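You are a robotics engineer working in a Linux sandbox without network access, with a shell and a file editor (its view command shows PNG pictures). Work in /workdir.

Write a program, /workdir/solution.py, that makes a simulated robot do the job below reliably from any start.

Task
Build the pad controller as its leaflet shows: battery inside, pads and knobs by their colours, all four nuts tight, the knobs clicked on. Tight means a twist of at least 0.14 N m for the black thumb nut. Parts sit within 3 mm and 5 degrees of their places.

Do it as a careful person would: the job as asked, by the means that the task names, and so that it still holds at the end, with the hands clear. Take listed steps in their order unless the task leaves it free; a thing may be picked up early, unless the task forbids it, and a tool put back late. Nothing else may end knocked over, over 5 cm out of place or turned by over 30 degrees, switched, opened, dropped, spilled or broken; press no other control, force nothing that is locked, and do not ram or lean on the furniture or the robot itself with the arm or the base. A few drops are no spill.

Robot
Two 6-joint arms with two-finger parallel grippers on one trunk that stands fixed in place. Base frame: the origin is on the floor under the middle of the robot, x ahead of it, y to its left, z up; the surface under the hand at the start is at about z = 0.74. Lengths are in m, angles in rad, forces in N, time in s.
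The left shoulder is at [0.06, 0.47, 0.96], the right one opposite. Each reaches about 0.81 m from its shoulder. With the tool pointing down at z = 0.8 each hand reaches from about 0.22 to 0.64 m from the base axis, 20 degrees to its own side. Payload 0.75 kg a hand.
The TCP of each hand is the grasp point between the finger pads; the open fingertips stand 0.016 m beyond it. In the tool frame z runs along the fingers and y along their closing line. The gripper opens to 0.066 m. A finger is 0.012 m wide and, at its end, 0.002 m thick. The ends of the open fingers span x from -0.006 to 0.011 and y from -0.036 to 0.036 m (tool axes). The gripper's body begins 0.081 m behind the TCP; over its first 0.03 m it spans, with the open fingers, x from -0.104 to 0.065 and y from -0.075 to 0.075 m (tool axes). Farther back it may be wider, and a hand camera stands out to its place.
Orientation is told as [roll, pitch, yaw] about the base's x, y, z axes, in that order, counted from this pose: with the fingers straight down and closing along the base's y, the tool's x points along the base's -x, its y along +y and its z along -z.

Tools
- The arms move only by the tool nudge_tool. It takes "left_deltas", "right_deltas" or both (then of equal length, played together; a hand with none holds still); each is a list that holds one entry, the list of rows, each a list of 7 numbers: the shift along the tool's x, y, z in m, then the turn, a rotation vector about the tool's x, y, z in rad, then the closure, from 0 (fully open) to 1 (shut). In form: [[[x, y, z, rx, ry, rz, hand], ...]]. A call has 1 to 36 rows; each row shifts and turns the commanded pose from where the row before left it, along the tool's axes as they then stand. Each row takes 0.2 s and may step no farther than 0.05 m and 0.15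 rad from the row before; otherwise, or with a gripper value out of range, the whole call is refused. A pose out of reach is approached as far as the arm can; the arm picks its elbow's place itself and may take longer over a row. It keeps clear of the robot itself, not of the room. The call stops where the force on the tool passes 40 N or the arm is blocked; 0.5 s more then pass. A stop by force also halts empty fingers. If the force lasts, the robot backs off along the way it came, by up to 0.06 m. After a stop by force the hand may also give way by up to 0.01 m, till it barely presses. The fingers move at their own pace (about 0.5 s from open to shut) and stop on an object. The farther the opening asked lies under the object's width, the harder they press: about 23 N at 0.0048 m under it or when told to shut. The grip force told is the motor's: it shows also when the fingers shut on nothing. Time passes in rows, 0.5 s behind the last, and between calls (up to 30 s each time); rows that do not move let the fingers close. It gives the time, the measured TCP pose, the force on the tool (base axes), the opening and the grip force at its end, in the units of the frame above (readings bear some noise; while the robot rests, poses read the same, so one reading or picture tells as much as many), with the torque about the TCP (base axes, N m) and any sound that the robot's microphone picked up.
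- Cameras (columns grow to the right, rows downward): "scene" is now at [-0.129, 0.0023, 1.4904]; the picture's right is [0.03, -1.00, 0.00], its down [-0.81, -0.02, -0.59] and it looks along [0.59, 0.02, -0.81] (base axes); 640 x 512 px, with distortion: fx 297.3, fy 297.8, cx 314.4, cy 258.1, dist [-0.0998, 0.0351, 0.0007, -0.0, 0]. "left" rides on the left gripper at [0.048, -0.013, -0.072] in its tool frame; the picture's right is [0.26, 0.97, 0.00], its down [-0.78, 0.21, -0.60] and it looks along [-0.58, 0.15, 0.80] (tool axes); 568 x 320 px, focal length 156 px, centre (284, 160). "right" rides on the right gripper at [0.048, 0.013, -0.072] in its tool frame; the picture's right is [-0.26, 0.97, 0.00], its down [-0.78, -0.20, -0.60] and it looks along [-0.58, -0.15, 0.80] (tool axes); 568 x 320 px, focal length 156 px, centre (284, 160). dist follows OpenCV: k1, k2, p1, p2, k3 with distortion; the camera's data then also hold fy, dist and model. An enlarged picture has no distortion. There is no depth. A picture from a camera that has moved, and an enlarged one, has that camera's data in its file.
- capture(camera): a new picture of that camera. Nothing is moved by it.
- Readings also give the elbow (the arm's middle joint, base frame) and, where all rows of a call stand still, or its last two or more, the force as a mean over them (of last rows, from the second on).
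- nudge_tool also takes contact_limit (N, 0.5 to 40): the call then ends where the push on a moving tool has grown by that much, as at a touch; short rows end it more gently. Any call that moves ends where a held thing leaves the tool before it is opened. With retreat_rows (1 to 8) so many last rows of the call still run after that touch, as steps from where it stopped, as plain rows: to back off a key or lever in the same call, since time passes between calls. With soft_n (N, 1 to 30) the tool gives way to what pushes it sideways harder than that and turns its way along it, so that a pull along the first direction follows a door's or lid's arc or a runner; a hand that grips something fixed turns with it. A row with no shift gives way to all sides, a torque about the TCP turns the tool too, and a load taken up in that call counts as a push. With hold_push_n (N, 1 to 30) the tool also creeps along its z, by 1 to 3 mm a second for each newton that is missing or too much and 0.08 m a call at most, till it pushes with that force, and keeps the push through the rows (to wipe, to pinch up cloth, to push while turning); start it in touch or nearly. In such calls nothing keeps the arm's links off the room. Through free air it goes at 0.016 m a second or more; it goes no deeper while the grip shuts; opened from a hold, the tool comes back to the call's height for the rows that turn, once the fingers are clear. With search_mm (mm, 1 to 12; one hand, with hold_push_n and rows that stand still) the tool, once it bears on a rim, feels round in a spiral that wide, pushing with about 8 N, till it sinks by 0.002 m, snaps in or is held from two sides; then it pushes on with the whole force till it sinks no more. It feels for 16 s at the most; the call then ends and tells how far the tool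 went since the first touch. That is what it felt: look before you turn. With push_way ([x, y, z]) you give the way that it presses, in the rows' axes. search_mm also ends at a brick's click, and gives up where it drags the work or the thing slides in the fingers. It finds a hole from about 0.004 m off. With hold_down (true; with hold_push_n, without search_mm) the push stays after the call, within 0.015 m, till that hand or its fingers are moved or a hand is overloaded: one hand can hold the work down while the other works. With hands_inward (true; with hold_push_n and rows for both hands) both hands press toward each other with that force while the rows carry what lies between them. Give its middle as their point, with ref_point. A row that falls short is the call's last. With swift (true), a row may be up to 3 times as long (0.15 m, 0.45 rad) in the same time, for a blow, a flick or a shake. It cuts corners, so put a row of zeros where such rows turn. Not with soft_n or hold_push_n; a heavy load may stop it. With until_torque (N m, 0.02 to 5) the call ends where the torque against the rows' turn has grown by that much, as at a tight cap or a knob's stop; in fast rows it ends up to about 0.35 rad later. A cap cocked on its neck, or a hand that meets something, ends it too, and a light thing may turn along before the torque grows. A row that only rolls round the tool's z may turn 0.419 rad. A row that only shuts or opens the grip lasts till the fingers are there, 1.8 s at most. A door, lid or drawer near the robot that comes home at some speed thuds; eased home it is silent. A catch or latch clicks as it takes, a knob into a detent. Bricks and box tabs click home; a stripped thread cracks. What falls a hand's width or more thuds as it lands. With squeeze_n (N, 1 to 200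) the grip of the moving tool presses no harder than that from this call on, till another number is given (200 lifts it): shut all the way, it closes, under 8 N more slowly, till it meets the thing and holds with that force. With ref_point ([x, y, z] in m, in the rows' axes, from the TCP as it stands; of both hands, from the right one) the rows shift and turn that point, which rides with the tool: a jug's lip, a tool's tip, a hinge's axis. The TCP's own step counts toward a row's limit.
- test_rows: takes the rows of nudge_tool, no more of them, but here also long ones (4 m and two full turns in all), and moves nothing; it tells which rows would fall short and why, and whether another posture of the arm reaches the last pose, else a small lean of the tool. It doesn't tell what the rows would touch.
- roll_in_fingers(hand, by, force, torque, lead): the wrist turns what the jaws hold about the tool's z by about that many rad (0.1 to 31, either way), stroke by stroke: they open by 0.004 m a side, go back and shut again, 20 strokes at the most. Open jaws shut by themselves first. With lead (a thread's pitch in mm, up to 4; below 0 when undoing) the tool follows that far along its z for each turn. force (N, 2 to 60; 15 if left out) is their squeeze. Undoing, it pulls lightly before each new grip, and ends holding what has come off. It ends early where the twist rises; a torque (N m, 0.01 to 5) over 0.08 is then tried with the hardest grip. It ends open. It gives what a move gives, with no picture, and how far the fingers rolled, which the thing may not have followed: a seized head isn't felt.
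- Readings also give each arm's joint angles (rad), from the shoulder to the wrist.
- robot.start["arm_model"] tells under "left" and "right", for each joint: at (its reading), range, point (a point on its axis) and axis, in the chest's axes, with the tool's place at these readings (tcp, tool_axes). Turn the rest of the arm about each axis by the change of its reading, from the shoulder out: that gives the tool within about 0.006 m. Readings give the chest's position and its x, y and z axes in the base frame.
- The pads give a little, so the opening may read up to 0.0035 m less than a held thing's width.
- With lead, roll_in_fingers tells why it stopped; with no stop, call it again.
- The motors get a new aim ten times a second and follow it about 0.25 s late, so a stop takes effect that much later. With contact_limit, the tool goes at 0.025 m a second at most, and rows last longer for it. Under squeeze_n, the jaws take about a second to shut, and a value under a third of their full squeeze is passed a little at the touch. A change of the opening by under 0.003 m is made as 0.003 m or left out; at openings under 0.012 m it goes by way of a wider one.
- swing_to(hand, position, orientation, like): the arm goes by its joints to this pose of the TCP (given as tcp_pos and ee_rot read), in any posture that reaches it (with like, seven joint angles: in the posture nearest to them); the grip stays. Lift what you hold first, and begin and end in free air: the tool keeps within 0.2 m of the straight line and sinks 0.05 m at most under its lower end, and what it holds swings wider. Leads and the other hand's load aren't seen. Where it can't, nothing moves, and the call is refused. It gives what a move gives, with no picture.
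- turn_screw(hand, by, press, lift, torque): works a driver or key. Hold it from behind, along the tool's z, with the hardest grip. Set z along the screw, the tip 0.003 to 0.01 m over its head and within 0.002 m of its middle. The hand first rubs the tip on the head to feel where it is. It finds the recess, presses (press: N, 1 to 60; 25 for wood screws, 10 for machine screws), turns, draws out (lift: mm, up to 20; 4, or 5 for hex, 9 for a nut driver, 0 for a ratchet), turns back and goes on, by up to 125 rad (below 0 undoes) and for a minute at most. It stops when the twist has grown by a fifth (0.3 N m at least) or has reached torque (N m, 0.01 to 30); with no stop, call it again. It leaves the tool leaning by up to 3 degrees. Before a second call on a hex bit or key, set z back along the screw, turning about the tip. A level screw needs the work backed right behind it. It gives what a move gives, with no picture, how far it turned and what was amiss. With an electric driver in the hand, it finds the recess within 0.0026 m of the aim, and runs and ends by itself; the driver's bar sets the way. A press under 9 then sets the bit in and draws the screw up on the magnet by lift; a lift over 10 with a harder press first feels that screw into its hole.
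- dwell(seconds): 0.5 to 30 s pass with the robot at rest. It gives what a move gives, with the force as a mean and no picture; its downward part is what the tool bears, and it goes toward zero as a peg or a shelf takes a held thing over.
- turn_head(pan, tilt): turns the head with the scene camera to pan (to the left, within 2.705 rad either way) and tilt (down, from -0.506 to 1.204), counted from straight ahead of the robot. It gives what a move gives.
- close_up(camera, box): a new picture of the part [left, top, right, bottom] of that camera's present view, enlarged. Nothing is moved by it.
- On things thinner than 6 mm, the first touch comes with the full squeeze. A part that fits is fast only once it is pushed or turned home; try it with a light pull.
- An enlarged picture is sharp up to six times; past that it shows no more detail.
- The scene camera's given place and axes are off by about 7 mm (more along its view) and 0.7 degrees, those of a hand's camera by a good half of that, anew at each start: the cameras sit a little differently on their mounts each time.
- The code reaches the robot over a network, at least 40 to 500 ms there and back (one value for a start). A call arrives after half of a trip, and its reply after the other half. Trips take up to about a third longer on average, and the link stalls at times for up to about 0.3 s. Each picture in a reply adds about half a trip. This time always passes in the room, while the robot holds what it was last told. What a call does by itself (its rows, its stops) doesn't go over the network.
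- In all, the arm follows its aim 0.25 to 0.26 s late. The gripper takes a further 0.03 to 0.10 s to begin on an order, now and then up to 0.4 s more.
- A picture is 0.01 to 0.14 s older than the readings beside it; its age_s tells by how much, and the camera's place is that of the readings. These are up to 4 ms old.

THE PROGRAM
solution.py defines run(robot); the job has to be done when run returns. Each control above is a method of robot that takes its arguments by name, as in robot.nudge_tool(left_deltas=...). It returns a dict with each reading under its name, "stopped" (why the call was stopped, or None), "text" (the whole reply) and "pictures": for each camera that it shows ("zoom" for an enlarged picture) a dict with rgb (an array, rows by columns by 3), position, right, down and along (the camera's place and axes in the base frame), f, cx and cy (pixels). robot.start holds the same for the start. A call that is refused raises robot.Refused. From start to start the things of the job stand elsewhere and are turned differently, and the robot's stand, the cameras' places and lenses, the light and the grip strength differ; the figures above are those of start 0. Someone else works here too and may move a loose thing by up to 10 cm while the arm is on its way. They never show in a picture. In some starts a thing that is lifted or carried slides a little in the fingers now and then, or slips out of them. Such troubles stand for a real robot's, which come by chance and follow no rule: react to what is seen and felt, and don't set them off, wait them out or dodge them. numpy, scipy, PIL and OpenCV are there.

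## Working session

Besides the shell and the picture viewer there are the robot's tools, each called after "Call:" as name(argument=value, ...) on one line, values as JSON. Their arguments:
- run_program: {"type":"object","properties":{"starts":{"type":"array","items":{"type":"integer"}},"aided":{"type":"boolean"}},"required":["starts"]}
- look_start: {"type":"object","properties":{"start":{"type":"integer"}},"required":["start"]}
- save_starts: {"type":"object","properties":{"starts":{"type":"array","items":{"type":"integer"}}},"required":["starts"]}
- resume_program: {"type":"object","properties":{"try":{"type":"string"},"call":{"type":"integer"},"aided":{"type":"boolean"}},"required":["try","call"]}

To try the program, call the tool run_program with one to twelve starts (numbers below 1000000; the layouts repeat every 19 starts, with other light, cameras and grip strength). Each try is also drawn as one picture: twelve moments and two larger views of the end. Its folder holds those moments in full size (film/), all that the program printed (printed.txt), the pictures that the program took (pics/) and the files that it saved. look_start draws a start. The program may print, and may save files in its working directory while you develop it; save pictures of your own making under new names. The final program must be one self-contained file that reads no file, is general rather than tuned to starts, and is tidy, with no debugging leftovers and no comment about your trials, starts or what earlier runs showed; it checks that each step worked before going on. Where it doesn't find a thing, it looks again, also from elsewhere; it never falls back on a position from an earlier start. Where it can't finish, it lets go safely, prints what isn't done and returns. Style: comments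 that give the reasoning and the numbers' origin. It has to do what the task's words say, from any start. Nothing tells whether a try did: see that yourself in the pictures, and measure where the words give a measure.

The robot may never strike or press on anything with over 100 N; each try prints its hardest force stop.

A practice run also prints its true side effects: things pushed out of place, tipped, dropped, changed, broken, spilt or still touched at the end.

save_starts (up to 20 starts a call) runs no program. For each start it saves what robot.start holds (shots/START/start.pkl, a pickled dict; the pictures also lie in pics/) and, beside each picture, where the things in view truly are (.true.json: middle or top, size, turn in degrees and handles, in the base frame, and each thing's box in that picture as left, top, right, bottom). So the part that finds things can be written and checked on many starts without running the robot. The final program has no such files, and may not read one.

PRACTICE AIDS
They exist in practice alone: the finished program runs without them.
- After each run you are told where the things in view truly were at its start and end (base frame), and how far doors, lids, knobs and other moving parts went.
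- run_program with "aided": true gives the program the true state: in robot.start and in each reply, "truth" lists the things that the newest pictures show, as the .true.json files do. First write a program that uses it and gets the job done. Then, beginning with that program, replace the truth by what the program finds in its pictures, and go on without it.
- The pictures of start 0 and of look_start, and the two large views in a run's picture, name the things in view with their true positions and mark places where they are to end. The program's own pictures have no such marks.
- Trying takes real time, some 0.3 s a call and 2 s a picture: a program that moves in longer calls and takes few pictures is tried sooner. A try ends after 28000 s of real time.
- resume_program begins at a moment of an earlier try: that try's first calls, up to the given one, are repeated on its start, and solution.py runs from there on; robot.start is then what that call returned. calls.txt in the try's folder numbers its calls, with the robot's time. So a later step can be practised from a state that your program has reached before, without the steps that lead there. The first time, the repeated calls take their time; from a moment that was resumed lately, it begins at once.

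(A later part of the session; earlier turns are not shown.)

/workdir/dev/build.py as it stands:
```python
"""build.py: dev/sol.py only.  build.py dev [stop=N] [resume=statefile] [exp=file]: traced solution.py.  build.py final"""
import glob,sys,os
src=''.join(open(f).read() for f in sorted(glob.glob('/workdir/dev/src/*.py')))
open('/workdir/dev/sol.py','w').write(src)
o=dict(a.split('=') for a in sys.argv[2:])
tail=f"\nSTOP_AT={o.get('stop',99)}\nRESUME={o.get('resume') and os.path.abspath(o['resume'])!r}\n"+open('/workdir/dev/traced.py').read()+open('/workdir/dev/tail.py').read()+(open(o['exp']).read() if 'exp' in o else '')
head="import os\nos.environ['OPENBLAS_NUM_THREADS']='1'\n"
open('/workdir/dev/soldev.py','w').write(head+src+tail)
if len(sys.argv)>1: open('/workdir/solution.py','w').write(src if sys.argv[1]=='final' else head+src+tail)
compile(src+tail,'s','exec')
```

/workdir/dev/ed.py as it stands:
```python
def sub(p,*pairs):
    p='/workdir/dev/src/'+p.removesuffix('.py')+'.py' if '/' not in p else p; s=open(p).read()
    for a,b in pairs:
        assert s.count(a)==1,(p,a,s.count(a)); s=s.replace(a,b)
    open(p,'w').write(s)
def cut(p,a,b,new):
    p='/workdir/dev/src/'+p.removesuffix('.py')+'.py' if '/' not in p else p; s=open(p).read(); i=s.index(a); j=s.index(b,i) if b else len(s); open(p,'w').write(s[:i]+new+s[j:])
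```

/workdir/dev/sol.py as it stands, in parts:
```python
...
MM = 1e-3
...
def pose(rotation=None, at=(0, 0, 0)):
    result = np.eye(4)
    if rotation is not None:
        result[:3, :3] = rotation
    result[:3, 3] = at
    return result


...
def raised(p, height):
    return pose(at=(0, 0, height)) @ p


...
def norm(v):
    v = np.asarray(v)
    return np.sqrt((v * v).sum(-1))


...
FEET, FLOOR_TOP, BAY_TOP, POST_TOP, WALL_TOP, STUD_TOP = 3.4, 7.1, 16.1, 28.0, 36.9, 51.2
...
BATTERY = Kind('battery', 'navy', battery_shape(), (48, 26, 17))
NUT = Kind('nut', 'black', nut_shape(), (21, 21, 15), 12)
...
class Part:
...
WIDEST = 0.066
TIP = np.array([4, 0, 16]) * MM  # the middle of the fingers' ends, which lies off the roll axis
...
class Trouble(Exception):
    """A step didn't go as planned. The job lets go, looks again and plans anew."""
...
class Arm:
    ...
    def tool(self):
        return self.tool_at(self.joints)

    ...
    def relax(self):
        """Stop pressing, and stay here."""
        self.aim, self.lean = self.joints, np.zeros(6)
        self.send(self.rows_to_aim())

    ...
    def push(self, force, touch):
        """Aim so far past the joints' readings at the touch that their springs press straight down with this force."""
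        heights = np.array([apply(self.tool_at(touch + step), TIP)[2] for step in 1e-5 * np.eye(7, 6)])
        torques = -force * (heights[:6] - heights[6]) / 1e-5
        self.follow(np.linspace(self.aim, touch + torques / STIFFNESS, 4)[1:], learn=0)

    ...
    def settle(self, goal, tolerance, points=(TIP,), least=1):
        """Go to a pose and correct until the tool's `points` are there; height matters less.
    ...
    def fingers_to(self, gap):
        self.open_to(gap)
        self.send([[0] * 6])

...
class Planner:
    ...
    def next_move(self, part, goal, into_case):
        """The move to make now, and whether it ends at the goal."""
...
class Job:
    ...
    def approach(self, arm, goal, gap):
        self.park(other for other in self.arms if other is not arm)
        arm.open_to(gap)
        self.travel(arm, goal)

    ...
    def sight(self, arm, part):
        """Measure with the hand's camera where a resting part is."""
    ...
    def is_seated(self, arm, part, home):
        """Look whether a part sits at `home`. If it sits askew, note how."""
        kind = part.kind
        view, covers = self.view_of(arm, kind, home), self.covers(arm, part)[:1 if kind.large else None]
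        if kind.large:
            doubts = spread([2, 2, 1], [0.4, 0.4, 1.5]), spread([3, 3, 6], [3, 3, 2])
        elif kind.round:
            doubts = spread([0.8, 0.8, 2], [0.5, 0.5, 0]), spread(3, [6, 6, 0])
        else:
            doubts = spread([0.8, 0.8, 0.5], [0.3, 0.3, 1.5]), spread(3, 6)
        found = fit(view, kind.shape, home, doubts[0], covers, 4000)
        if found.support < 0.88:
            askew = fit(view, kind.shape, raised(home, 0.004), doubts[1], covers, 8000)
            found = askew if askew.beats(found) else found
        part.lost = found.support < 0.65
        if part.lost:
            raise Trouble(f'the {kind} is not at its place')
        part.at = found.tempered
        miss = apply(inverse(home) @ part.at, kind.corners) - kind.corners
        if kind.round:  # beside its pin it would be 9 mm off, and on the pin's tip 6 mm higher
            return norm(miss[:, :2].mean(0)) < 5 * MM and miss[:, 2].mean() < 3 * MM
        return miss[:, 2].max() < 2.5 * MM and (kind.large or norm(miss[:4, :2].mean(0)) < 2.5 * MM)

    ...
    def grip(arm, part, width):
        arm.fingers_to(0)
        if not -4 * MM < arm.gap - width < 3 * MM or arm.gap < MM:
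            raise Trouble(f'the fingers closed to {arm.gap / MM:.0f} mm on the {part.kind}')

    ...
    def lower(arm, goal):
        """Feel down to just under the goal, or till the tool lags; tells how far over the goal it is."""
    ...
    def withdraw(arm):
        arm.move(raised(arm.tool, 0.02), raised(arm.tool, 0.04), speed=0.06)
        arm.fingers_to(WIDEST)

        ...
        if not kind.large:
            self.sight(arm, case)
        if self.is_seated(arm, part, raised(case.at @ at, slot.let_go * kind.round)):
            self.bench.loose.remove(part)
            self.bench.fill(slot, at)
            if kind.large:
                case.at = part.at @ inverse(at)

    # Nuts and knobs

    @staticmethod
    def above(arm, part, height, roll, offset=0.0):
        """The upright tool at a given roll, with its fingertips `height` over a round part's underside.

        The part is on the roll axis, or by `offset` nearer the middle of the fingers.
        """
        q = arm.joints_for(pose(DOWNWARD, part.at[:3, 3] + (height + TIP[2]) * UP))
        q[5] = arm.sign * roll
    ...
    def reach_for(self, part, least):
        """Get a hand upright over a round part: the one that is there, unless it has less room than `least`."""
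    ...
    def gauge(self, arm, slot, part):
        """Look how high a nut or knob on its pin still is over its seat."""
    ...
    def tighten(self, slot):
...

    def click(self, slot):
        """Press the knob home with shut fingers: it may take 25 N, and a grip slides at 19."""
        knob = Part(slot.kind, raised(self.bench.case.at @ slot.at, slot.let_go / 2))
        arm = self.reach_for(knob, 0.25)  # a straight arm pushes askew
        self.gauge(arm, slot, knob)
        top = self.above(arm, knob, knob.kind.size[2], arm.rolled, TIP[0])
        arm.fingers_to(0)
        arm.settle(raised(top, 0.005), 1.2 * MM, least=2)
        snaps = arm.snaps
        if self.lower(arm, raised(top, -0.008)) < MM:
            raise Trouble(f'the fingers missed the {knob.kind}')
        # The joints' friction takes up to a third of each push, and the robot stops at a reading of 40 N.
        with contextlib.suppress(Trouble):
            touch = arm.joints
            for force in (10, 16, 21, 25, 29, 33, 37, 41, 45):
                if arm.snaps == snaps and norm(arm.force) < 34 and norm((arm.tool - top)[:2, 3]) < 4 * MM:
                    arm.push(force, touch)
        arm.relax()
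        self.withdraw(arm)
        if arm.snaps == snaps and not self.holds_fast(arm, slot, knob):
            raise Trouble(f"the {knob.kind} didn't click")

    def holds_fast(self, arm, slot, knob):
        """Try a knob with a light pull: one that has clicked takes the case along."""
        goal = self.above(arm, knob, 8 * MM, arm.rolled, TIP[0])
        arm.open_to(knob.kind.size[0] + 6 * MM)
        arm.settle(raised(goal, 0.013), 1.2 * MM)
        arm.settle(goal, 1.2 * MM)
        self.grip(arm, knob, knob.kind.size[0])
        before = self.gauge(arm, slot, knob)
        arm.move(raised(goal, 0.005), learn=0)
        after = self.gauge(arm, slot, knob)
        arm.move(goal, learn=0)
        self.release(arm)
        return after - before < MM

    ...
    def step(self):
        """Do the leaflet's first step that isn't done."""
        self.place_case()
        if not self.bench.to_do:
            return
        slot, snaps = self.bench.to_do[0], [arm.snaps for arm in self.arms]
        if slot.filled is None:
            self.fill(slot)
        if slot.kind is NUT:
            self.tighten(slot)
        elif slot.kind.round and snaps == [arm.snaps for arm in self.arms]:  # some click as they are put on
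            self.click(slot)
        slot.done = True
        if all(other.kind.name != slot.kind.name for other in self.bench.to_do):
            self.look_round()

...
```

```bash
cd /workdir && cat dev/src/70_bench.py && sed -n 300,310p dev/src/80_job.py
```

```text
# ---------------------------------------------------------------------------------------------
# What is where, as the head camera sees it. The head stays still, so its frame is the world's.
# ---------------------------------------------------------------------------------------------

class Slot:
    """A part's place in the case, with heights (mm) of its underside.

    It sits at `z`, first meets something at `entry` and is taken down by hand to `let_go`, or to
    no more than `enough` over that.
    """

    def __init__(self, kind, spot, z, entry, let_go, enough):
        self.kind, self.enough = kind, enough * MM
        self.entry, self.let_go = (entry - z) * MM, (let_go - z) * MM
        self.at = pose(at=np.array([*spot, z]) * MM)
        self.filled = None  # the pose in the case of the part that was seen to sit here
        self.done = False  # a nut has also to be tight, and a knob to have clicked


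def leaflet():
    """Pads slide down their domes alone. The plate drops the last bit: the pads leave the fingers no room."""
    return ([Slot(BATTERY, (0, 0), FLOOR_TOP, BAY_TOP, FLOOR_TOP, 1.3),
             Slot(BOARD, (0, 0), POST_TOP, STUD_TOP, POST_TOP, 3)]
            + [Slot(PADS[colour], spot, BOARD_TOP, BOARD_TOP + 6, BOARD_TOP, 3)
               for colour, spot in zip(PAD_COLOURS, SWITCHES)]
            + [Slot(PLATE, (0, 0), WALL_TOP, STUD_TOP, STUD_TOP - 6, 2.5)]
            + [Slot(NUT, spot, PLATE_TOP, STUD_TOP, STUD_TOP - 6, 2) for spot in STUDS]
            + [Slot(KNOBS[colour], spot, PLATE_TOP + 0.5, SHAFT_TOP, SHAFT_TOP - 7.5, 3.5)
               for colour, spot in zip(KNOB_COLOURS, SHAFTS)])


class Bench:
    def __init__(self, robot):
        robot.turn_head(pan=0, tilt=0.88)  # puts the kit in the middle of the picture
        self.head = Camera(robot, 'scene', robot.capture(camera='scene'))
        self.errors = Estimate(np.sqrt(np.diag(spread([6, 6, 12], 0.6))))
        self.slots = leaflet()
        self.case, self.loose = Part(CASE, upright(2, 0, TABLE)), []  # nowhere, till it is seen
        self.case.lost = True
        self.last_seen = {}  # by kind, where a part went missing
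        self.ground = self.clutter = np.zeros(PLAN_SIZE, bool)

    def eye(self, errors):
        return moved(self.head.start_pose, errors)

    def view(self, points, margin=0.0):
        return self.head.view(self.eye(self.errors.value), framed(points, margin))

    @property
    def parts(self):
        return [self.case, *self.loose]

    @property
    def to_do(self):
        return [slot for slot in self.slots if not slot.done]

    @property
    def layers(self):
        """The case and what is in it, as (kind, pose in the case)."""
        return [(CASE, pose())] + [(slot.kind, slot.filled) for slot in self.slots if slot.filled is not None]

    @property
    def small_parts(self):
        mounted = [Part(kind, self.case.at @ at) for kind, at in self.layers]
        return [part for part in self.loose + mounted if not part.kind.large]

    def missing(self):
        """The kinds of the parts that are neither in the case nor known to lie anywhere."""
        wanted = collections.Counter(slot.kind for slot in self.slots if slot.filled is None)
        return list(wanted - collections.Counter(part.kind.proper for part in self.loose))

    def fill(self, slot, at):
        """Note that a part sits at this pose in the case, or with None that it doesn't.

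        The parts have some play, so the case goes by the edges of its topmost large part alone.
        """
        slot.filled, slot.done = at, False
        top = [kind for kind, _ in self.layers if kind.large][-1]
        self.case.shape = Shape(top.shape.spacing)
        for kind, where in self.layers:
            self.case.shape.add(kind.shape, where, kind is top)

    def find_large(self, plan, kind, places=()):
        """Look at the given places, then wherever the plan shows something like the part."""
        shape, (top, offset) = kind.shape, (kind, pose())
        if kind is CASE:
            shape, (top, offset) = self.case.shape, [layer for layer in self.layers if layer[0].large][-1]
        guesses = plan.large_guesses(top, TABLE + offset[2, 3] if kind is CASE else STAND_TOP)
        for guess in itertools.chain(places, (guess @ inverse(offset) for guess in guesses)):
            tilt = 0.3 if kind is CASE else 6
            ray = np.append(unit(apply(inverse(guess), plan.eye)), np.zeros(3))
            doubt = (self.errors.doubt(self.eye, guess) + spread([3, 3, 0.5], [tilt, tilt, 3])
                     + np.outer(ray, ray) * (0.002 if kind is CASE else 0.02) ** 2)
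            view = self.view(apply(guess, kind.corners), 0.012)
            at = fit(view, shape, guess, doubt, budget=5000).at
            found = fit(view, shape, plan.gold_end_first(at) if top is CASE else at, spread(1.5, 0.7))
            if found.support > 0.62:
                return found
        return None

    def level_head(self, plan):
        """The case and the plate on its stand lie level at known heights: that sets the camera right."""
        for kind, z in ((CASE, TABLE), (PLATE, STAND_TOP)):
            found = self.find_large(plan, kind)
            if found:
                self.errors.learn(self.eye, upright(*found.at[:2, 3], z, yaw_of(found.at)), found,
                                  spread([100, 100, 0.3], [0.05, 0.05, 30]))
        for view in plan.views:
            view.at = self.eye(self.errors.value)
        return Plan(plan.views)

    def survey(self):
        plan = Plan([self.view(level(rectangle(0.64, 0.42, 0.52, y), TABLE)) for y in (0.36, -0.36, 0)])
        first = not self.ground.any()
        if first:
            plan = self.level_head(plan)
        self.last_seen.update({part.kind.proper: part.middle for part in self.loose if part.lost})
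        before, self.loose = [part for part in self.loose if not part.lost], []
        for kind in (kind for kind in self.missing() if kind.large):
            found = self.find_large(plan, kind, [part.at for part in before if part.kind is kind])
            if found:
                self.loose.append(Part(kind, found.at))
        if self.case.lost or not any(map(self.is_on_case, self.loose)):
            found = self.find_large(plan, CASE, [self.case.at] if self.case.at[0, 3] < 1 else [])
            self.case.lost = not found
            if not found:
                self.loose = before
                return
            self.case.at = found.at
        for part in plan.small_parts([kind for kind in self.missing() if not kind.large], self.parts):
            stayed = any(old.kind is part.kind and norm(old.middle - part.middle) < 6 * MM for old in before)
            if not first and not stayed and part.kind in self.missing():  # it may have fallen any way up
                part = self.identify(self.view([part.middle], 0.025), self.covers(), part.kind, part.middle) or part
            self.note(part)
        for part in before:  # what is hidden from the head is taken to be where it was last seen
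            self.note(part)
        self.map_ground(plan)
        self.inspect()

    def note(self, part):
        if part.kind.proper in self.missing() and self.is_new(part):
            self.loose.append(part)

    def is_new(self, part):
        """What seems to lie on top of a part of its own colour is that part."""
        return all(norm((part.middle - other.middle) * [1, 1, other.kind.colour != part.kind.colour]) > 12 * MM
                   for other in self.small_parts)

    def is_on_case(self, part):
        beyond = np.abs(apply(inverse(self.case.at), part.middle)[:2]) - CASE.size[:2] / 2
        return beyond.max() < part.kind.size[1] / 2 - 7 * MM

    def covers(self):
        return [(part.shape, part.at, MM) for part in self.parts]

    def inspect(self):
        """A part that the head misses in the case counts as loose there, so that a hand will have a look."""
        slots = [slot for slot in self.slots if slot.filled is not None and not slot.kind.large]
        view = self.view(self.case.corners) if slots else None
        for slot in slots:
            home = self.case.at @ slot.filled
            covers = [(kind.shape, self.case.at @ at, MM) for kind, at in self.layers if at is not slot.filled]
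            covers += self.covers()[1:]
            if (Outline(view, slot.kind.shape, home, covers).length > 0.03
                    and fit(view, slot.kind.shape, home, spread(0.8, [0.5, 0.5, 2]), covers).support < 0.55):
                self.fill(slot, None)
                self.note(Part(slot.kind, home))

    def map_ground(self, plan):
        """Sort the bench into ground, which is free but for the kit's parts, and other people's things."""
        bare = plan.bare(self.parts)
        top = paint(np.zeros(PLAN_SIZE, np.uint8), PLAN_POINTS[bare], 1) > 0
        sheets = [part for part in self.loose if part.kind.large]
        standing = [part for part in self.parts if part not in sheets]
        ground = np.uint8(bare | plan.blot(standing, 7 * MM))
        self.ground = top & (cv2.morphologyEx(ground, cv2.MORPH_CLOSE, disc(5 * MM)) > 0)
        self.clutter = top & ~self.ground & ~plan.blot(sheets, 4 * MM)

    def heights(self, without, margin):
        """The plan of how high things reach, widened by a margin."""
        floor = TABLE + 0.02 * self.clutter  # stands and piano keys are no higher
        return cv2.dilate(relief([part for part in self.parts if part is not without], floor), disc(margin))

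    def likely_spots(self, view, covers, colour):
        """Where a view shows this colour, a small part's half height over the bench or the case."""
        heights = cv2.morphologyEx(relief([self.case], TABLE), cv2.MORPH_OPEN, disc(4 * MM))  # nothing stays on a pin
        spots = np.dstack([PLAN_POINTS, cv2.dilate(heights, disc(4 * MM)) + 8 * MM])[::3, ::3].reshape(-1, 3)
        eye = view.at[:3, 3]
        spots = spots[view.contains(view.project(spots)) & within_reach(spots)]
        for shape, at, _ in covers:
            spots = spots[~shape.hides(apply(inverse(at), spots), apply(inverse(at), eye))]
        if not len(spots):
            return
        rings = level(np.vstack([circle(9)[::3] * size for size in (0.6, 1.3, 2.2, 5)]), 0) * MM
        tones = tone(view.sample(view.project(spots[:, None] + rings)))
        greyest = np.argsort(norm(tones[:, 0, 1:]))[:1 + len(spots) // 2]
        tones -= np.median(tones[greyest, 0], 0)
        dark = ramp(tones[..., 0], 0, -0.5) * ramp(norm(tones[..., 1:]), 0.35, 0.22)
        match = (dark if colour == 'black' else hue_match(tones, colour, 16)).reshape(-1, 4, 8).mean(2)
        score = (match[:, 1] > 0.3) * (1 + match @ [0.3, 0.4, 0.3, -0.7])
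        known = [part.middle for part in self.small_parts if part.kind.colour == colour]
        for _ in range(60):
            for point in known:
                score[norm(cross(spots - eye, unit(point - eye))) < 13 * MM] = 0
            if not score.any():
                return
            known = [spots[score.argmax()]]
            yield known[0]

    def identify(self, view, covers, kind, spot):
        """The small part that a view shows at a spot, lying any way up and on anything, or None."""
        rough = spot[2] > TABLE + 10 * MM
        tilt, tried, turned = 0.2 + 8 * rough, [], 0.0
        floor = spot[2] - 8 * MM if rough else TABLE
        for shift in (4, 1.5):  # the second round starts all shapes from the first one's best match
            for lying in [kind] + [other for other in TOPPLED if other.proper is kind]:
                doubt = spread([shift, shift, 0.2 + 3 * rough], [tilt, tilt, 8 * (not lying.round)])
                for yaw in np.arange(0, 360 / lying.turns, 30) * DEG:
                    guess = upright(*spot[:2], floor, turned + yaw)
                    tried.append((fit(view, lying.shape, guess, doubt, covers, 2000, min(lying.turns, 4)), lying))
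            found, lying = max(tried, key=lambda pair: pair[0].merit)
            part = Part(lying, found.tempered, found.support)
            spot, turned = part.middle, yaw_of(part.at)
            if found.support < 0.62:
                return None
        return part if found.support > 0.76 and found.length > 0.042 and self.is_new(part) else None
        if arm.room(goal) < STRETCHED:
            raise Trouble(f'the {self.load.kind} sits so in the fingers that its place is out of reach')
        return goal

    def set_down(self, arm, at):
        part = self.load
        self.travel(arm, raised(self.tool_for(arm, at), 0.012))
        with contextlib.suppress(Trouble):  # however it sits in the fingers, it can be put down by feel
            self.sight_load(arm)
        goal = self.tool_for(arm, at)
        arm.settle(raised(goal, 0.004), 2 * MM)
```

```bash
cd /workdir && cat dev/src/75_planning.py dev/src/30_parts.py
```

```text
# ---------------------------------------------------------------------------------------------
# Planning. Pointing straight down, the hands don't reach the case where it stands, and they share
# only a small patch of the bench. So the case is first brought nearer, hands may lean, and a part
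# that one hand can't take all the way is set down where the other can.
# ---------------------------------------------------------------------------------------------

UPRIGHT_REACH, LEANING_REACH = 0.586, 0.668  # from a shoulder, with the elbow still bent
PICK_SPARE, RELEASE_SPARE = 4.5 * MM, 2.2 * MM  # between each open finger and the part
LEANS = np.array([0, 10, -10, 20, -20, 28, -28, 36, -36]) * DEG
STEEPEST = 39 * DEG  # leaning any more, the gripper's body would touch the bench
SHADOW = pose(at=(0.03, 0, 0))  # so far behind the case, head and hands can't get at a part


class Grip:
    """A way to hold a part: the fingertips meet at `spot` (mm) and lean about their closing line."""

    def __init__(self, spot, yaw, lean, width, cost):
        pinch = TIP - [0, 0, 4 * MM]
        self.tool = pose(rot_z(yaw * DEG) @ rot_y(lean) @ DOWNWARD, np.array(spot) * MM) @ pose(at=-pinch)
        self.tool[2, 3] += (4 * np.cos(lean) + 5 * abs(np.sin(lean)) - 4) * MM  # the tips' corners go no lower
        self.lean, self.width = lean, width * MM
        self.cost = cost + (lean / (30 * DEG)) ** 2


def grips_of(kind):
    """Places as (spot, yaw, width, cost); the cost grows with the lever that the weight gets."""
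    if kind is CASE:
        places = [((x, side * 70.6, 22), 0, 2.8, abs(x) / 60) for side in (-1, 1) for x in (-50, -25, 0, 25, 50)]
        places += [((side * 98.6, y, 22), 90, 2.8, 0.8 + abs(y) / 60) for side in (-1, 1) for y in (-24, -12, 0, 12, 24)]
        places += [((x, y, 29), yaw, width, cost + 0.7) for (x, y, _), yaw, width, cost in places]
    elif kind is BOARD:
        places = [((x, 45, 6.6), 0, 12.3, abs(x) / 30) for x in (-29, 0, 29)] + [((0, 45, 6.6), 90, 12.3, 1.5)]
    elif kind is PLATE:
        places = [((x, -20, 2), 0, 15, 0.2) for x in (-18, 18)] + [((x, 2, 2), 90, 7, abs(x) / 50) for x in (-36, 0, 36)]
    else:
        height = dict(battery=10, pad=9, nut=9, knob=7.5)[kind.name] if kind.proper is kind else kind.middle[2] / MM
        places = [((0, 0, height), 0, kind.size[1] / MM, 0)]
    return [Grip(spot, yaw + more, lean, width, cost)
            for spot, yaw, width, cost in places for more in ((0, 180) if kind.turns == 1 else (0,)) for lean in LEANS]


def outline_points(outline, spacing):
    return np.vstack([np.linspace(a, b, 1 + int(norm(b - a) / spacing), endpoint=False)
                      for a, b in zip(outline, np.roll(outline, -1, 0))])


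def hand_points(gap, spacing=4 * MM):
    """Points all round the fingers, and round the gripper's body as the task gives it."""
    rings = [level(rectangle(0.169, 0.15, -0.0195), -0.078), level(rectangle(0.04, 0.07, 0.048), -0.066)]
    for corners in hand_shape(gap).solids:
        rings += [corners[4:] + share * (corners[:4] - corners[4:]) for share in (0, 0.05, 0.1, 0.16, 0.25, 0.4, 0.6)]
    return np.vstack([outline_points(ring, spacing) for ring in rings])


def depth_in(heights, tools, points):
    """How deep the deepest of the points is in the things on the bench, for each tool pose."""
    spots = points @ np.swapaxes(tools[..., :3, :3], -1, -2) + tools[..., None, :3, 3]
    return (heights[cells(spots)] - spots[..., 2]).max(-1)


def footprints(poses, kind):
    grid = np.array([[x, y, 0] for x in np.linspace(-0.5, 0.5, 3 + 10 * kind.large)
                     for y in np.linspace(-0.5, 0.5, 3 + 6 * kind.large)]) * kind.size
    return grid @ np.swapaxes(poses[:, :3, :3], 1, 2) + poses[:, None, :3, 3]


def in_the_way(poses, part):
    """Whether a small part lies where a large one at these poses would be, or the fingers round it."""
    local = (part.middle - poses[..., None, :3, 3]) @ poses[..., :3, :3]
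    beyond = norm(np.maximum(np.abs(local[..., 0, :2]) - CASE.size[:2] / 2, 0))
    return beyond < norm(part.kind.size[:2]) / 2 + 0.014


class Move:
    """One hand takes a part, whose pose counts as `start`, and puts it at `goal`."""

    def __init__(self, cost, arm, grip, start, goal):
        self.cost, self.arm, self.grip, self.start, self.goal = cost, arm, grip, start, goal


class Planner:
    def __init__(self, bench, arms):
        self.bench, self.arms = bench, arms

    @staticmethod
    def strain(arm, kind, grips, at, heights=None, spare=0.0):
        """The cost of holding a part at `at`, by (..., variant, grip); infinite where it can't be."""
        tools = (at[..., None, :, :] @ kind.variants)[..., None, :, :] @ np.array([grip.tool for grip in grips])
        room = np.minimum(arm.room(tools), arm.room(raised(tools, 0.045)) + 0.03)
        steep = tools[..., 2, 2] < -np.cos(STEEPEST)
        cost = np.where((room > 0) & steep, ramp(room, 0.3, 0) ** 2 + [grip.cost / 2 for grip in grips], np.inf)
        if kind is CASE:  # from some 0.93 of its full load on, the shoulder can't lift the case as well
            cost += 6 * ramp(arm.load(arm.joints_for(tools))[..., 1], 0.85, 0.94) ** 2
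        if heights is not None:
            for k, grip in enumerate(grips):
                depth = depth_in(heights, tools[:, k], hand_points(grip.width + 2 * spare))
                cost[:, k] += np.where(depth > 0, 3 + depth / MM, 0)
            # The camera should be on the side where there is more of a large thing to see.
            cost -= 2 * dot(tools[..., :3, 0], at[:3, 3] - tools[..., :3, 3]) * kind.large
        return cost, tools

    def ends(self, arm, part, grips, goal, into_case):
        heights = self.bench.heights(None if part.kind is CASE else part, 1.5 * MM)  # the case's studs are in the way
        first, first_tools = self.strain(arm, part.kind, grips, part.at, heights, PICK_SPARE)
        last, last_tools = self.strain(arm, part.kind, grips, goal, heights if into_case and part.kind is not PLATE else None,
                                       RELEASE_SPARE)
        if into_case:
            last += 0.5 - 5 * dot(last_tools[..., :3, 0], self.bench.case.at[:3, 3] - goal[:3, 3])
            if part.kind.round:  # nuts are turned and knobs pushed along the fingers
                last[:, [grip.lean != 0 for grip in grips]] = np.inf
        return first, last, arm.joints_for(first_tools)[..., 5], arm.joints_for(last_tools)[..., 5]

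    def direct(self, part, goal, into_case):
        """The best way to take a part to its goal in one go, or None."""
        grips, moves = grips_of(part.kind), []
        for arm in self.arms:
            first, last, first_roll, last_roll = self.ends(arm, part, grips, goal, into_case)
            cost = first[:, None] + last + 0.05 * np.abs(first_roll[:, None] - last_roll)
            i, j, k = np.unravel_index(cost.argmin(), cost.shape)
            variants = part.kind.variants
            moves.append(Move(cost[i, j, k], arm, grips[k], part.at @ variants[i], goal @ variants[j]))
        best = min(moves, key=lambda move: move.cost)
        return best if np.isfinite(best.cost) else None

    def crowding(self, *places):
        """How many small parts are in the way of a large one at any of the places, for arrays of these."""
        places = np.array(np.broadcast_arrays(*places))
        return sum((in_the_way(places, part).any(0) for part in self.bench.loose if not part.kind.large),
                   np.zeros(places.shape[1:-2]))

    def free_poses(self, part, reserved=()):
        """Poses on the bench at which the part has room, and how much more room than it needs.

        Small parts don't count against a large one. Nothing is put where the case would hide it.
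        """
        free = np.uint8(self.bench.ground)
        for other in self.bench.loose:
            if other is not part and (other.kind.large or not part.kind.large):
                paint(free, other.corners, 0)
        for at in [*reserved] + [self.bench.case.at, SHADOW @ self.bench.case.at] * (part.kind is not CASE):
            paint(free, framed(apply(at, CASE.corners), 0.008 * (not part.kind.large)), 0)
        clearance = cv2.distanceTransform(free, cv2.DIST_L2, 3) * CELL
        step = 0.025 if part.kind.large else 0.02
        poses = np.array([upright(x, y, TABLE, yaw) for x in np.arange(0.3, 0.62, step)  # nearer, the trunk is in the way
                          for y in np.arange(-0.54, 0.54, step) for yaw in np.arange(0, 360 / part.kind.turns, 30) * DEG])
        spare = clearance[cells(footprints(poses, part.kind))].min(-1) - (0.006 if part.kind.large else 0.014)
        return poses[spare > 0], spare[spare > 0]

    def by_way_of(self, part, goal, into_case, reserved=()):
        """The best move to a free place from which one more move gets the part to its goal."""
        poses, spare = self.free_poses(part, reserved)
        grips = grips_of(part.kind)
        there, onward = np.full((2, len(poses)), np.inf)
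        for arm in self.arms:
            first, last = (cost.min(0) for cost in self.ends(arm, part, grips, goal, into_case)[:2])
            for k in np.flatnonzero(np.isfinite(np.minimum(first, last))):
                cost = self.strain(arm, part.kind, grips[k:k + 1], poses)[0].min((1, 2), initial=np.inf)
                there, onward = np.minimum(there, first[k] + cost), np.minimum(onward, cost + last[k])
        way = norm(poses[:, :3, 3] - part.at[:3, 3]) + norm(poses[:, :3, 3] - goal[:3, 3])
        cost = there + onward + way + 0.7 * ramp(spare, 0.022, 0)
        if part.kind.large:
            cost += self.crowding(poses, goal, SHADOW @ goal) - self.crowding(goal, SHADOW @ goal)
        if not np.isfinite(cost).any():
            return None
        move = self.direct(part, poses[cost.argmin()], False)
        move.cost = cost.min()
        return move

    def next_move(self, part, goal, into_case):
        """The move to make now, and whether it ends at the goal."""
        direct = self.direct(part, goal, into_case)
        if direct and direct.cost < 3.5:
            return direct, True
        detour = self.by_way_of(part, goal, into_case)
        if not direct and not detour:
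            raise Trouble(f'no hand can get the {part.kind} to its place')
        if direct and (not detour or direct.cost < detour.cost + 1.5):
            return direct, True
        return detour, False

    def under_fingers(self, part, move):
        """The small parts on which the fingers would come down."""
        tool, points = move.start @ move.grip.tool, hand_points(move.grip.width + 2 * PICK_SPARE)
        return [other for other in self.bench.loose if other is not part and not other.kind.large
                and depth_in(relief([other], 0), tool, points) > 3 * MM]

    def place_for_load(self, arm, part, held):
        """Where to put down a part that is in the hand: where it came from, or as near there as is free."""
        under = self.bench.heights(part, 3 * MM)[cells(footprints(part.origin[None], part.kind))]
        if arm.room(part.origin @ inverse(held)) > -0.1 and (part.kind.large or under.max() < TABLE + MM):
            return part.origin
        poses = self.free_poses(part)[0]
        poses = poses[part.kind.large * self.crowding(poses) == 0]
        poses = (poses[:, None] @ part.kind.variants).reshape(-1, 4, 4)
        poses = poses[arm.room(poses @ inverse(held)) > 0.1]
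        return min(poses, key=lambda at: norm(twist_between(part.origin, at) * [1, 1, 1, 0, 0, 0.02]),
                   default=part.origin)

    def tipping_place(self, part):
        """A pose on the bench from which a toppled part falls on its next face."""
        poses, spare = self.free_poses(part)
        poses, grips = poses @ part.kind.tipped, grips_of(part.kind)
        heights, best = self.bench.heights(part, 5 * MM), (np.inf, None)
        for arm, stretch in zip(self.arms, self.stretch(part.middle)):
            for grip in (grip for grip in grips if abs(grip.lean) == LEANS.max()):
                tools = poses @ grip.tool
                cost = 10 * stretch + 3 * norm(poses[:, :3, 3] - part.middle) + 2 * ramp(spare, 0.04, 0)
                able = np.flatnonzero((arm.room(tools) > 0.2) & (tools[:, 2, 2] < -np.cos(STEEPEST)))
                for k in able[np.argsort(cost[able])]:
                    if depth_in(heights, tools[k], hand_points(WIDEST)) < 0:
                        best = min(best, (cost[k], poses[k]), key=lambda option: option[0])
                        break
        if best[1] is None:
            raise Trouble(f'there is no room to stand the {part.kind} up')
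        return best[1]

    def stretch(self, points):
        """How far points are from each shoulder, over the ground."""
        return np.array([norm((points - apply(arm.base(arm.errors.value), arm.shoulder))[..., :2]) for arm in self.arms])

    def awkwardness(self, poses, leeway=0.0):
        """For poses of the case, roughly how many hand-overs the rest of the job would take."""
        cost = np.zeros(len(poses))
        for slot in self.bench.to_do:
            spot = slot.at[:3, 3] + [0, 0.045 * (slot.kind is BOARD), 0]
            over = self.stretch(poses[:, :3, :3] @ spot + poses[:, :3, 3])
            over -= UPRIGHT_REACH if slot.kind.round else LEANING_REACH - 0.03 * slot.kind.large
            cost += np.where(over.min(0) > leeway, np.inf, 1.5 * ramp(over.min(0), -0.04, 0) ** 4)
            places = [part.middle for part in self.bench.loose if part.kind.name == slot.kind.name]
            if places:
                nearer = self.stretch(np.mean(places, 0)).argmin()
                cost += (4 if slot.kind.large else 0.6) * ramp(over[nearer], -0.04, 0.01)
        return cost

    def working_place(self):
        """Where to put the case so that every step is in reach and little has to be cleared."""
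        case = self.bench.case
        clearance = cv2.distanceTransform(np.uint8(self.bench.ground), cv2.DIST_L2, 3) * CELL
        spots = np.array([upright(x, y, TABLE) for x in np.arange(0.335, 0.54, 0.005) for y in np.arange(-0.24, 0.2, 0.01)])
        shortlist = []
        for yaw in np.arange(0, 360, 10) * DEG:
            poses = spots @ upright(0, 0, 0, yaw)
            spare = clearance[cells(footprints(poses, CASE))].min(-1)
            cost = (self.awkwardness(poses) + np.where(spare > 0.002, 2 * ramp(spare, 0.03, 0) ** 2, np.inf)
                    + 0.8 * self.crowding(poses, SHADOW @ poses) + 0.3 * abs(wrap(yaw - yaw_of(case.at)))
                    + 3 * norm(poses[:, :3, 3] - case.at[:3, 3]))
            shortlist += [(cost[k], poses[k]) for k in np.argsort(cost)[:100] if np.isfinite(cost[k])]
        if not shortlist:
            raise Trouble('there is no room for the case within reach')
        cost, poses = map(np.array, zip(*shortlist))
        for part in (part for part in self.bench.parts if part.kind.large):
            goals = poses @ next((slot.at for slot in self.bench.slots if slot.kind is part.kind), pose())
            # A detour costs most for the plate, which is hard to take off the bare bench.
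            grips, carry = grips_of(part.kind), {CASE: 5, BOARD: 7, PLATE: 14}[part.kind]
            for arm in self.arms:
                for grip, first in zip(grips, self.strain(arm, part.kind, grips, part.at)[0][0]):
                    if np.isfinite(first):
                        carry = np.minimum(carry, first + self.strain(arm, part.kind, [grip], goals)[0].ravel())
            cost += carry
        return poses[cost.argmin()]


# ---------------------------------------------------------------------------------------------
# The kit. Sizes (mm) were measured on enlarged pictures. Each part's origin is the middle of its
# underside; seen from the case's orange stripe, x runs to the right and y to the back.
# ---------------------------------------------------------------------------------------------

STUDS = [(-86, -58), (86, 58), (86, -58), (-86, 58)]  # crosswise, the order to tighten them in
SWITCHES = [(x, y) for y in (2, -42) for x in (-54, -18, 18, 54)]
SHAFTS = [(x, 45) for x in (-58, -29, 0, 29, 58)]
# The leaflet's view from above, in the order of the two lists before.
PAD_COLOURS = ['red', 'yellow', 'green', 'blue', 'blue', 'red', 'yellow', 'green']
KNOB_COLOURS = ['orange', 'black', 'purple', 'black', 'orange']
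FEET, FLOOR_TOP, BAY_TOP, POST_TOP, WALL_TOP, STUD_TOP = 3.4, 7.1, 16.1, 28.0, 36.9, 51.2
BOARD_THICKNESS, PLATE_THICKNESS = 1.6, 2.0
BOARD_TOP, PLATE_TOP = POST_TOP + BOARD_THICKNESS, WALL_TOP + PLATE_THICKNESS
PAD_TOP, SHAFT_TOP = BOARD_TOP + 15, BOARD_TOP + 19.6
STAND_TOP = TABLE + 18 * MM  # the plate is laid out on a stand


def pin_shape(length, colour, spacing):
    """A stud or a pot's shaft, with the origin at its bevelled top."""
    shape = Shape(spacing).prism(circle(5.6), -length, -1.5, colour, show='side top', crease=0)
    return shape.prism(circle(5.6), -1.5, 0, colour, circle(3.6), show='top', crease=0)


def case_shape():
    shape = Shape(2.5)
    shape.prism(rectangle(200, 144), FEET, WALL_TOP, 'black', rounding=0.5, crease=0.8, solid=False)
    shape.brink(rectangle(194.4, 138.4), WALL_TOP, UP, 'black', hole=True, beyond='black', crease=1)
    for side in (-1, 1):
        shape.prism(rectangle(200, 2.8, 0, side * 70.6), FEET, WALL_TOP)
        shape.prism(rectangle(2.8, 144, side * 98.6, 0), FEET, WALL_TOP)
    shape.prism(rectangle(196, 140), FEET, FLOOR_TOP)
    stripe = rectangle(120, 5.9, 0, 19.85)
    shape.printed(np.insert(stripe, 1, -72.1, 1), np.array([0, -1.0, 0]), 'orange', 'black')
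    shape.spacing = 1.2
    shape.printed(level(rectangle(11.8, 24.2, -17.1), FLOOR_TOP), UP, 'gold', 'black')
    for side in (-1, 1):
        for outline in (rectangle(3, 34.4, side * 26.75), rectangle(13.25, 3, side * 18.6, 15.7),
                        rectangle(13.25, 3, side * 18.6, -15.7)):
            shape.prism(outline, FLOOR_TOP, BAY_TOP, 'grey', show='top', beyond='black', crease=1)
    for x, y in STUDS:
        shape.prism(circle(13.8, x, y), FEET, POST_TOP, 'black', show='top', beyond='black')
        shape.add(pin_shape(STUD_TOP - WALL_TOP, 'white', 1.2), pose(at=np.array([x, y, STUD_TOP]) * MM))
    return shape


def board_shape():
    top = BOARD_THICKNESS
    shape = Shape(2.5).prism(rectangle(190, 134), 0, top, 'resist', crease=0.2)
    for x, y in STUDS:
        shape.hole(circle(7, x, y), 0, top, 'resist')
    for x, y in SWITCHES:
        body = rectangle(17.4, 17.4, x, y)
        shape.printed(level(rectangle(29.8, 29.8, x, y), top), UP, 'white', 'resist')
        shape.prism(body, top, top + 2.5, 'white', beyond='gold', crease=0)
        shape.prism(body, top + 2.5, top + 5.8, 'white', rectangle(13.2, 13.2, x, y), show='top',
                    beyond='gold', crease=0.3)
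    for x, y in SHAFTS:
        shape.prism(rectangle(12.3, 12.3, x, y), top, top + 6, 'steel', show='top', beyond='resist')
        shape.add(pin_shape(13.6, 'steel', 2.5), pose(at=np.array([x, y, SHAFT_TOP - POST_TOP]) * MM))
    return shape


def plate_shape():
    top = PLATE_THICKNESS
    shape = Shape(2.5).prism(rectangle(200, 144), 0, top, 'white', solid=False)
    for outline in ([circle(7.1, *at) for at in STUDS] + [circle(8.05, *at) for at in SHAFTS]
                    + [rectangle(29, 29, *at) for at in SWITCHES]):
        shape.hole(outline, 0, top, 'white')
    for depth, y in ((55.5, 44.25), (15, -20), (15.5, -64.25)):
        shape.prism(rectangle(200, depth, 0, y), 0, top)
    for width, x in ((31.5, -84.25), (7, -36), (7, 0), (7, 36), (31.5, 84.25)):
        shape.prism(rectangle(width, 73, x, -20), 0, top)
    return shape


def battery_shape():
    shape = Shape(1.2).prism(rectangle(44.7, 26.1, 1.65), 0, 17, 'navy', rounding=1.5, crease=0.1)
    shape.edges[shape.edges[:, 0] < -12 * MM, 12:15] = tone(COLOURS['gold'])
    shape.edge(np.array([-12, -11.5, 16]), np.array([-12, 11.5, 16]), UP, np.array([1, 0, 0]), 'gold', PRINTED, 'navy')
    return shape


def pad_shape(colour):
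    shape = Shape(1).prism(rectangle(25.8, 25.8), 0, 15, colour, rounding=1.5, crease=0.2)
    return shape.printed(level(rectangle(19, 19)[::-1], 0), -UP, 'black', 'grey')


def nut_shape():
    shape = Shape(1).prism(circle(20.7), 4, 15, 'black', rounding=0.5, crease=0.8)
    shape.prism(circle(12.6), 0, 4, 'black', show='side foot')
    for z, face, turn in ((15, UP, 1), (0, -UP, -1)):
        shape.printed(level(circle(6.6)[::turn], z), face, 'black', 'grey')
    return shape


def knob_shape(colour):
    crease = 0.8 if colour == 'black' else 0.2
    shape = Shape(1).prism(circle(15), 0, 9.5, colour, rounding=0.6, crease=0.1)
    for bore in (6.1, 6.4):  # twice, for it alone tells which way up a knob is
        shape.printed(level(circle(bore)[::-1], 0), -UP, 'black', 'grey')
    return shape.prism(circle(14.7), 8.5, 17, colour, rounding=1, show='top side', crease=crease)


class Kind:
    """`turns` is how many turns about its own z leave a part as it was (12 stands for round)."""

    def __init__(self, name, colour, shape, size, turns=1):
        self.name, self.colour, self.shape, self.turns = name, colour, shape, turns
        self.size = np.array(size) * MM
        self.middle = self.size * UP / 2
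        self.corners = np.vstack([level(rectangle(*self.size[:2]), z) for z in (0, self.size[2])])
        self.variants = np.array([upright(0, 0, 0, 2 * np.pi * k / turns) for k in range(turns)])
        self.large = size[0] > 100
        self.round = turns == 12
        self.proper = self  # the same part the right way up

    def __str__(self):
        return f'{self.colour} {self.name}' if self.name in ('pad', 'knob') else self.name


class Toppled(Kind):
    """A small part that has fallen over by some degrees about its y, as a kind of its own."""

    def __init__(self, proper, degrees):
        def lying(angle):
            turn = rot_y(angle * DEG) @ rot_z(90 * DEG * (proper is BATTERY))
            points = np.vstack(proper.shape.solids) @ turn.T
            return pose(turn, -points.min(0) - np.ptp(points, axis=0) * [0.5, 0.5, 0]), np.ptp(points, axis=0)

        rest, size = lying(degrees)
        super().__init__(proper.name, proper.colour, Shape(proper.shape.spacing).add(proper.shape, rest), size / MM,
                         proper.turns if degrees == 180 else 1)
        self.proper = proper
        # Leaning first one way and then the other, a hand tips it so far that it falls on its next face.
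        self.tipped = lying(max(degrees - 72, 0))[0] @ inverse(rest)


CASE = Kind('case', 'black', case_shape(), (200, 144, STUD_TOP))
BOARD = Kind('board', 'green', board_shape(), (190, 134, 21))
PLATE = Kind('plate', 'white', plate_shape(), (200, 144, PLATE_THICKNESS))
BATTERY = Kind('battery', 'navy', battery_shape(), (48, 26, 17))
NUT = Kind('nut', 'black', nut_shape(), (21, 21, 15), 12)
PADS = {colour: Kind('pad', colour, pad_shape(colour), (26, 26, 15), 4) for colour in set(PAD_COLOURS)}
KNOBS = {colour: Kind('knob', colour, knob_shape(colour), (15, 15, 17), 12) for colour in set(KNOB_COLOURS)}
TOPPLED = [Toppled(NUT, 45), Toppled(BATTERY, 90),
           *(Toppled(kind, degrees) for kind in (NUT, *PADS.values(), *KNOBS.values()) for degrees in (90, 180))]
```

```bash
cd /workdir && cat dev/ed.py && cat dev/traced.py | head -30 && sed -n 288,298p dev/src/80_job.py && cp -r dev/src dev/src_bak9
```

```text
def sub(p,*pairs):
    p='/workdir/dev/src/'+p.removesuffix('.py')+'.py' if '/' not in p else p; s=open(p).read()
    for a,b in pairs:
        assert s.count(a)==1,(p,a,s.count(a)); s=s.replace(a,b)
    open(p,'w').write(s)
def cut(p,a,b,new):
    p='/workdir/dev/src/'+p.removesuffix('.py')+'.py' if '/' not in p else p; s=open(p).read(); i=s.index(a); j=s.index(b,i) if b else len(s); open(p,'w').write(s[:i]+new+s[j:])
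TRACE_IN=['seat','tighten','click','run_down']; TRACE_OUT=['check_unmoved','gauge','nip','holds_fast']
            self.load.at, self.load = arm.tool @ self.held, None
        arm.relax()
        arm.fingers_to(max(0.013, arm.gap + 2 * spare + 2 * MM))
        self.withdraw(arm)

    @staticmethod
    def withdraw(arm):
        arm.move(raised(arm.tool, 0.02), raised(arm.tool, 0.04), speed=0.06)
        arm.fingers_to(WIDEST)

    def tool_for(self, arm, at):
```

```bash
cd /workdir && cat > /tmp/e.py <<'EOF'
import sys; sys.path.insert(0,'dev')
from ed import *
cut('80_job','    def click(self, slot):','    def holds_fast(','''    def press(self, arm, top, forces):
        """Come down on a part with shut fingers and push ever harder, unless it snaps or they slide off.

        Tells how far over `top` they got. The joints' friction takes up to a third of each push.
        """
        arm.fingers_to(0)
        arm.settle(raised(top, 0.007), 1.2 * MM, least=2)
        snaps = arm.snaps
        if self.lower(arm, raised(top, -0.008)) < MM:
            raise Trouble('the fingers missed what they were to press')
        with contextlib.suppress(Trouble):  # the robot stops at a reading of 40 N
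            touch = arm.joints
            for force in forces:
                if arm.snaps == snaps and norm(arm.force) < 34 and norm((arm.tool - top)[:2, 3]) < 4.5 * MM:
                    arm.push(force, touch)
        arm.relax()
        return arm.tool[2, 3] - top[2, 3]

    def press_in(self, slot):
        """The bay holds the battery at whatever height it is let go, so push both ends down."""
        case = self.bench.case
        move = self.planner.next_move(Part(BATTERY, case.at @ slot.at), case.at @ slot.at, True)[0]
        arm, top = move.arm, raised(slot.at @ move.grip.tool, 11 * MM)  # the grip reaches so far down its sides
        self.approach(arm, raised(case.at @ top, 0.03), WIDEST)
        self.sight(arm, case)
        heights = []
        for end in (-11 * MM, 11 * MM):
            heights.append(self.press(arm, case.at @ pose(at=(end, 0, 0)) @ top, (16, 25, 33)))
            arm.move(raised(arm.tool, 0.008), speed=0.06)
        self.withdraw(arm)
        if max(heights) > 2.5 * MM:
            raise Trouble("the battery doesn't go right in")

    def click(self, slot):
        """Press the knob home from above: it may take 25 N, and a grip slides at 19."""
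        knob = Part(slot.kind, raised(self.bench.case.at @ slot.at, slot.let_go / 2))
        arm = self.reach_for(knob, 0.25)  # a straight arm pushes askew
        self.gauge(arm, slot, knob)
        snaps = arm.snaps
        self.press(arm, self.above(arm, knob, knob.kind.size[2], arm.rolled, TIP[0]), (10, 16, *range(21, 46, 4)))
        self.withdraw(arm)
        if arm.snaps == snaps and not self.holds_fast(arm, slot, knob):
            raise Trouble(f"the {knob.kind} didn't click")

''')
sub('80_job',('''        if slot.kind is NUT:
            self.tighten(slot)
''','''        if slot.kind is BATTERY:
            self.press_in(slot)
        elif slot.kind is NUT:
            self.tighten(slot)
'''),
('''        return miss[:, 2].max() < 2.5 * MM and (kind.large or norm(miss[:4, :2].mean(0)) < 2.5 * MM)''',
'''        low = miss[:, 2].max() < (5 if kind is BATTERY else 2.5) * MM  # the battery is yet to be pressed
        return low and (kind.large or norm(miss[:4, :2].mean(0)) < 2.5 * MM)'''),
('    # Nuts and knobs\n','    # Fastening\n'))
sub('70_bench',('BAY_TOP, FLOOR_TOP, 1.3)','BAY_TOP, FLOOR_TOP, 3)'))
EOF
python /tmp/e.py && sed -i "s/TRACE_IN=\['seat',/TRACE_IN=['seat','press_in',/; s/TRACE_OUT=\['check_unmoved',/TRACE_OUT=['check_unmoved','press',/" dev/traced.py && python dev/build.py dev stop=1
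```

```text
(no output)
```

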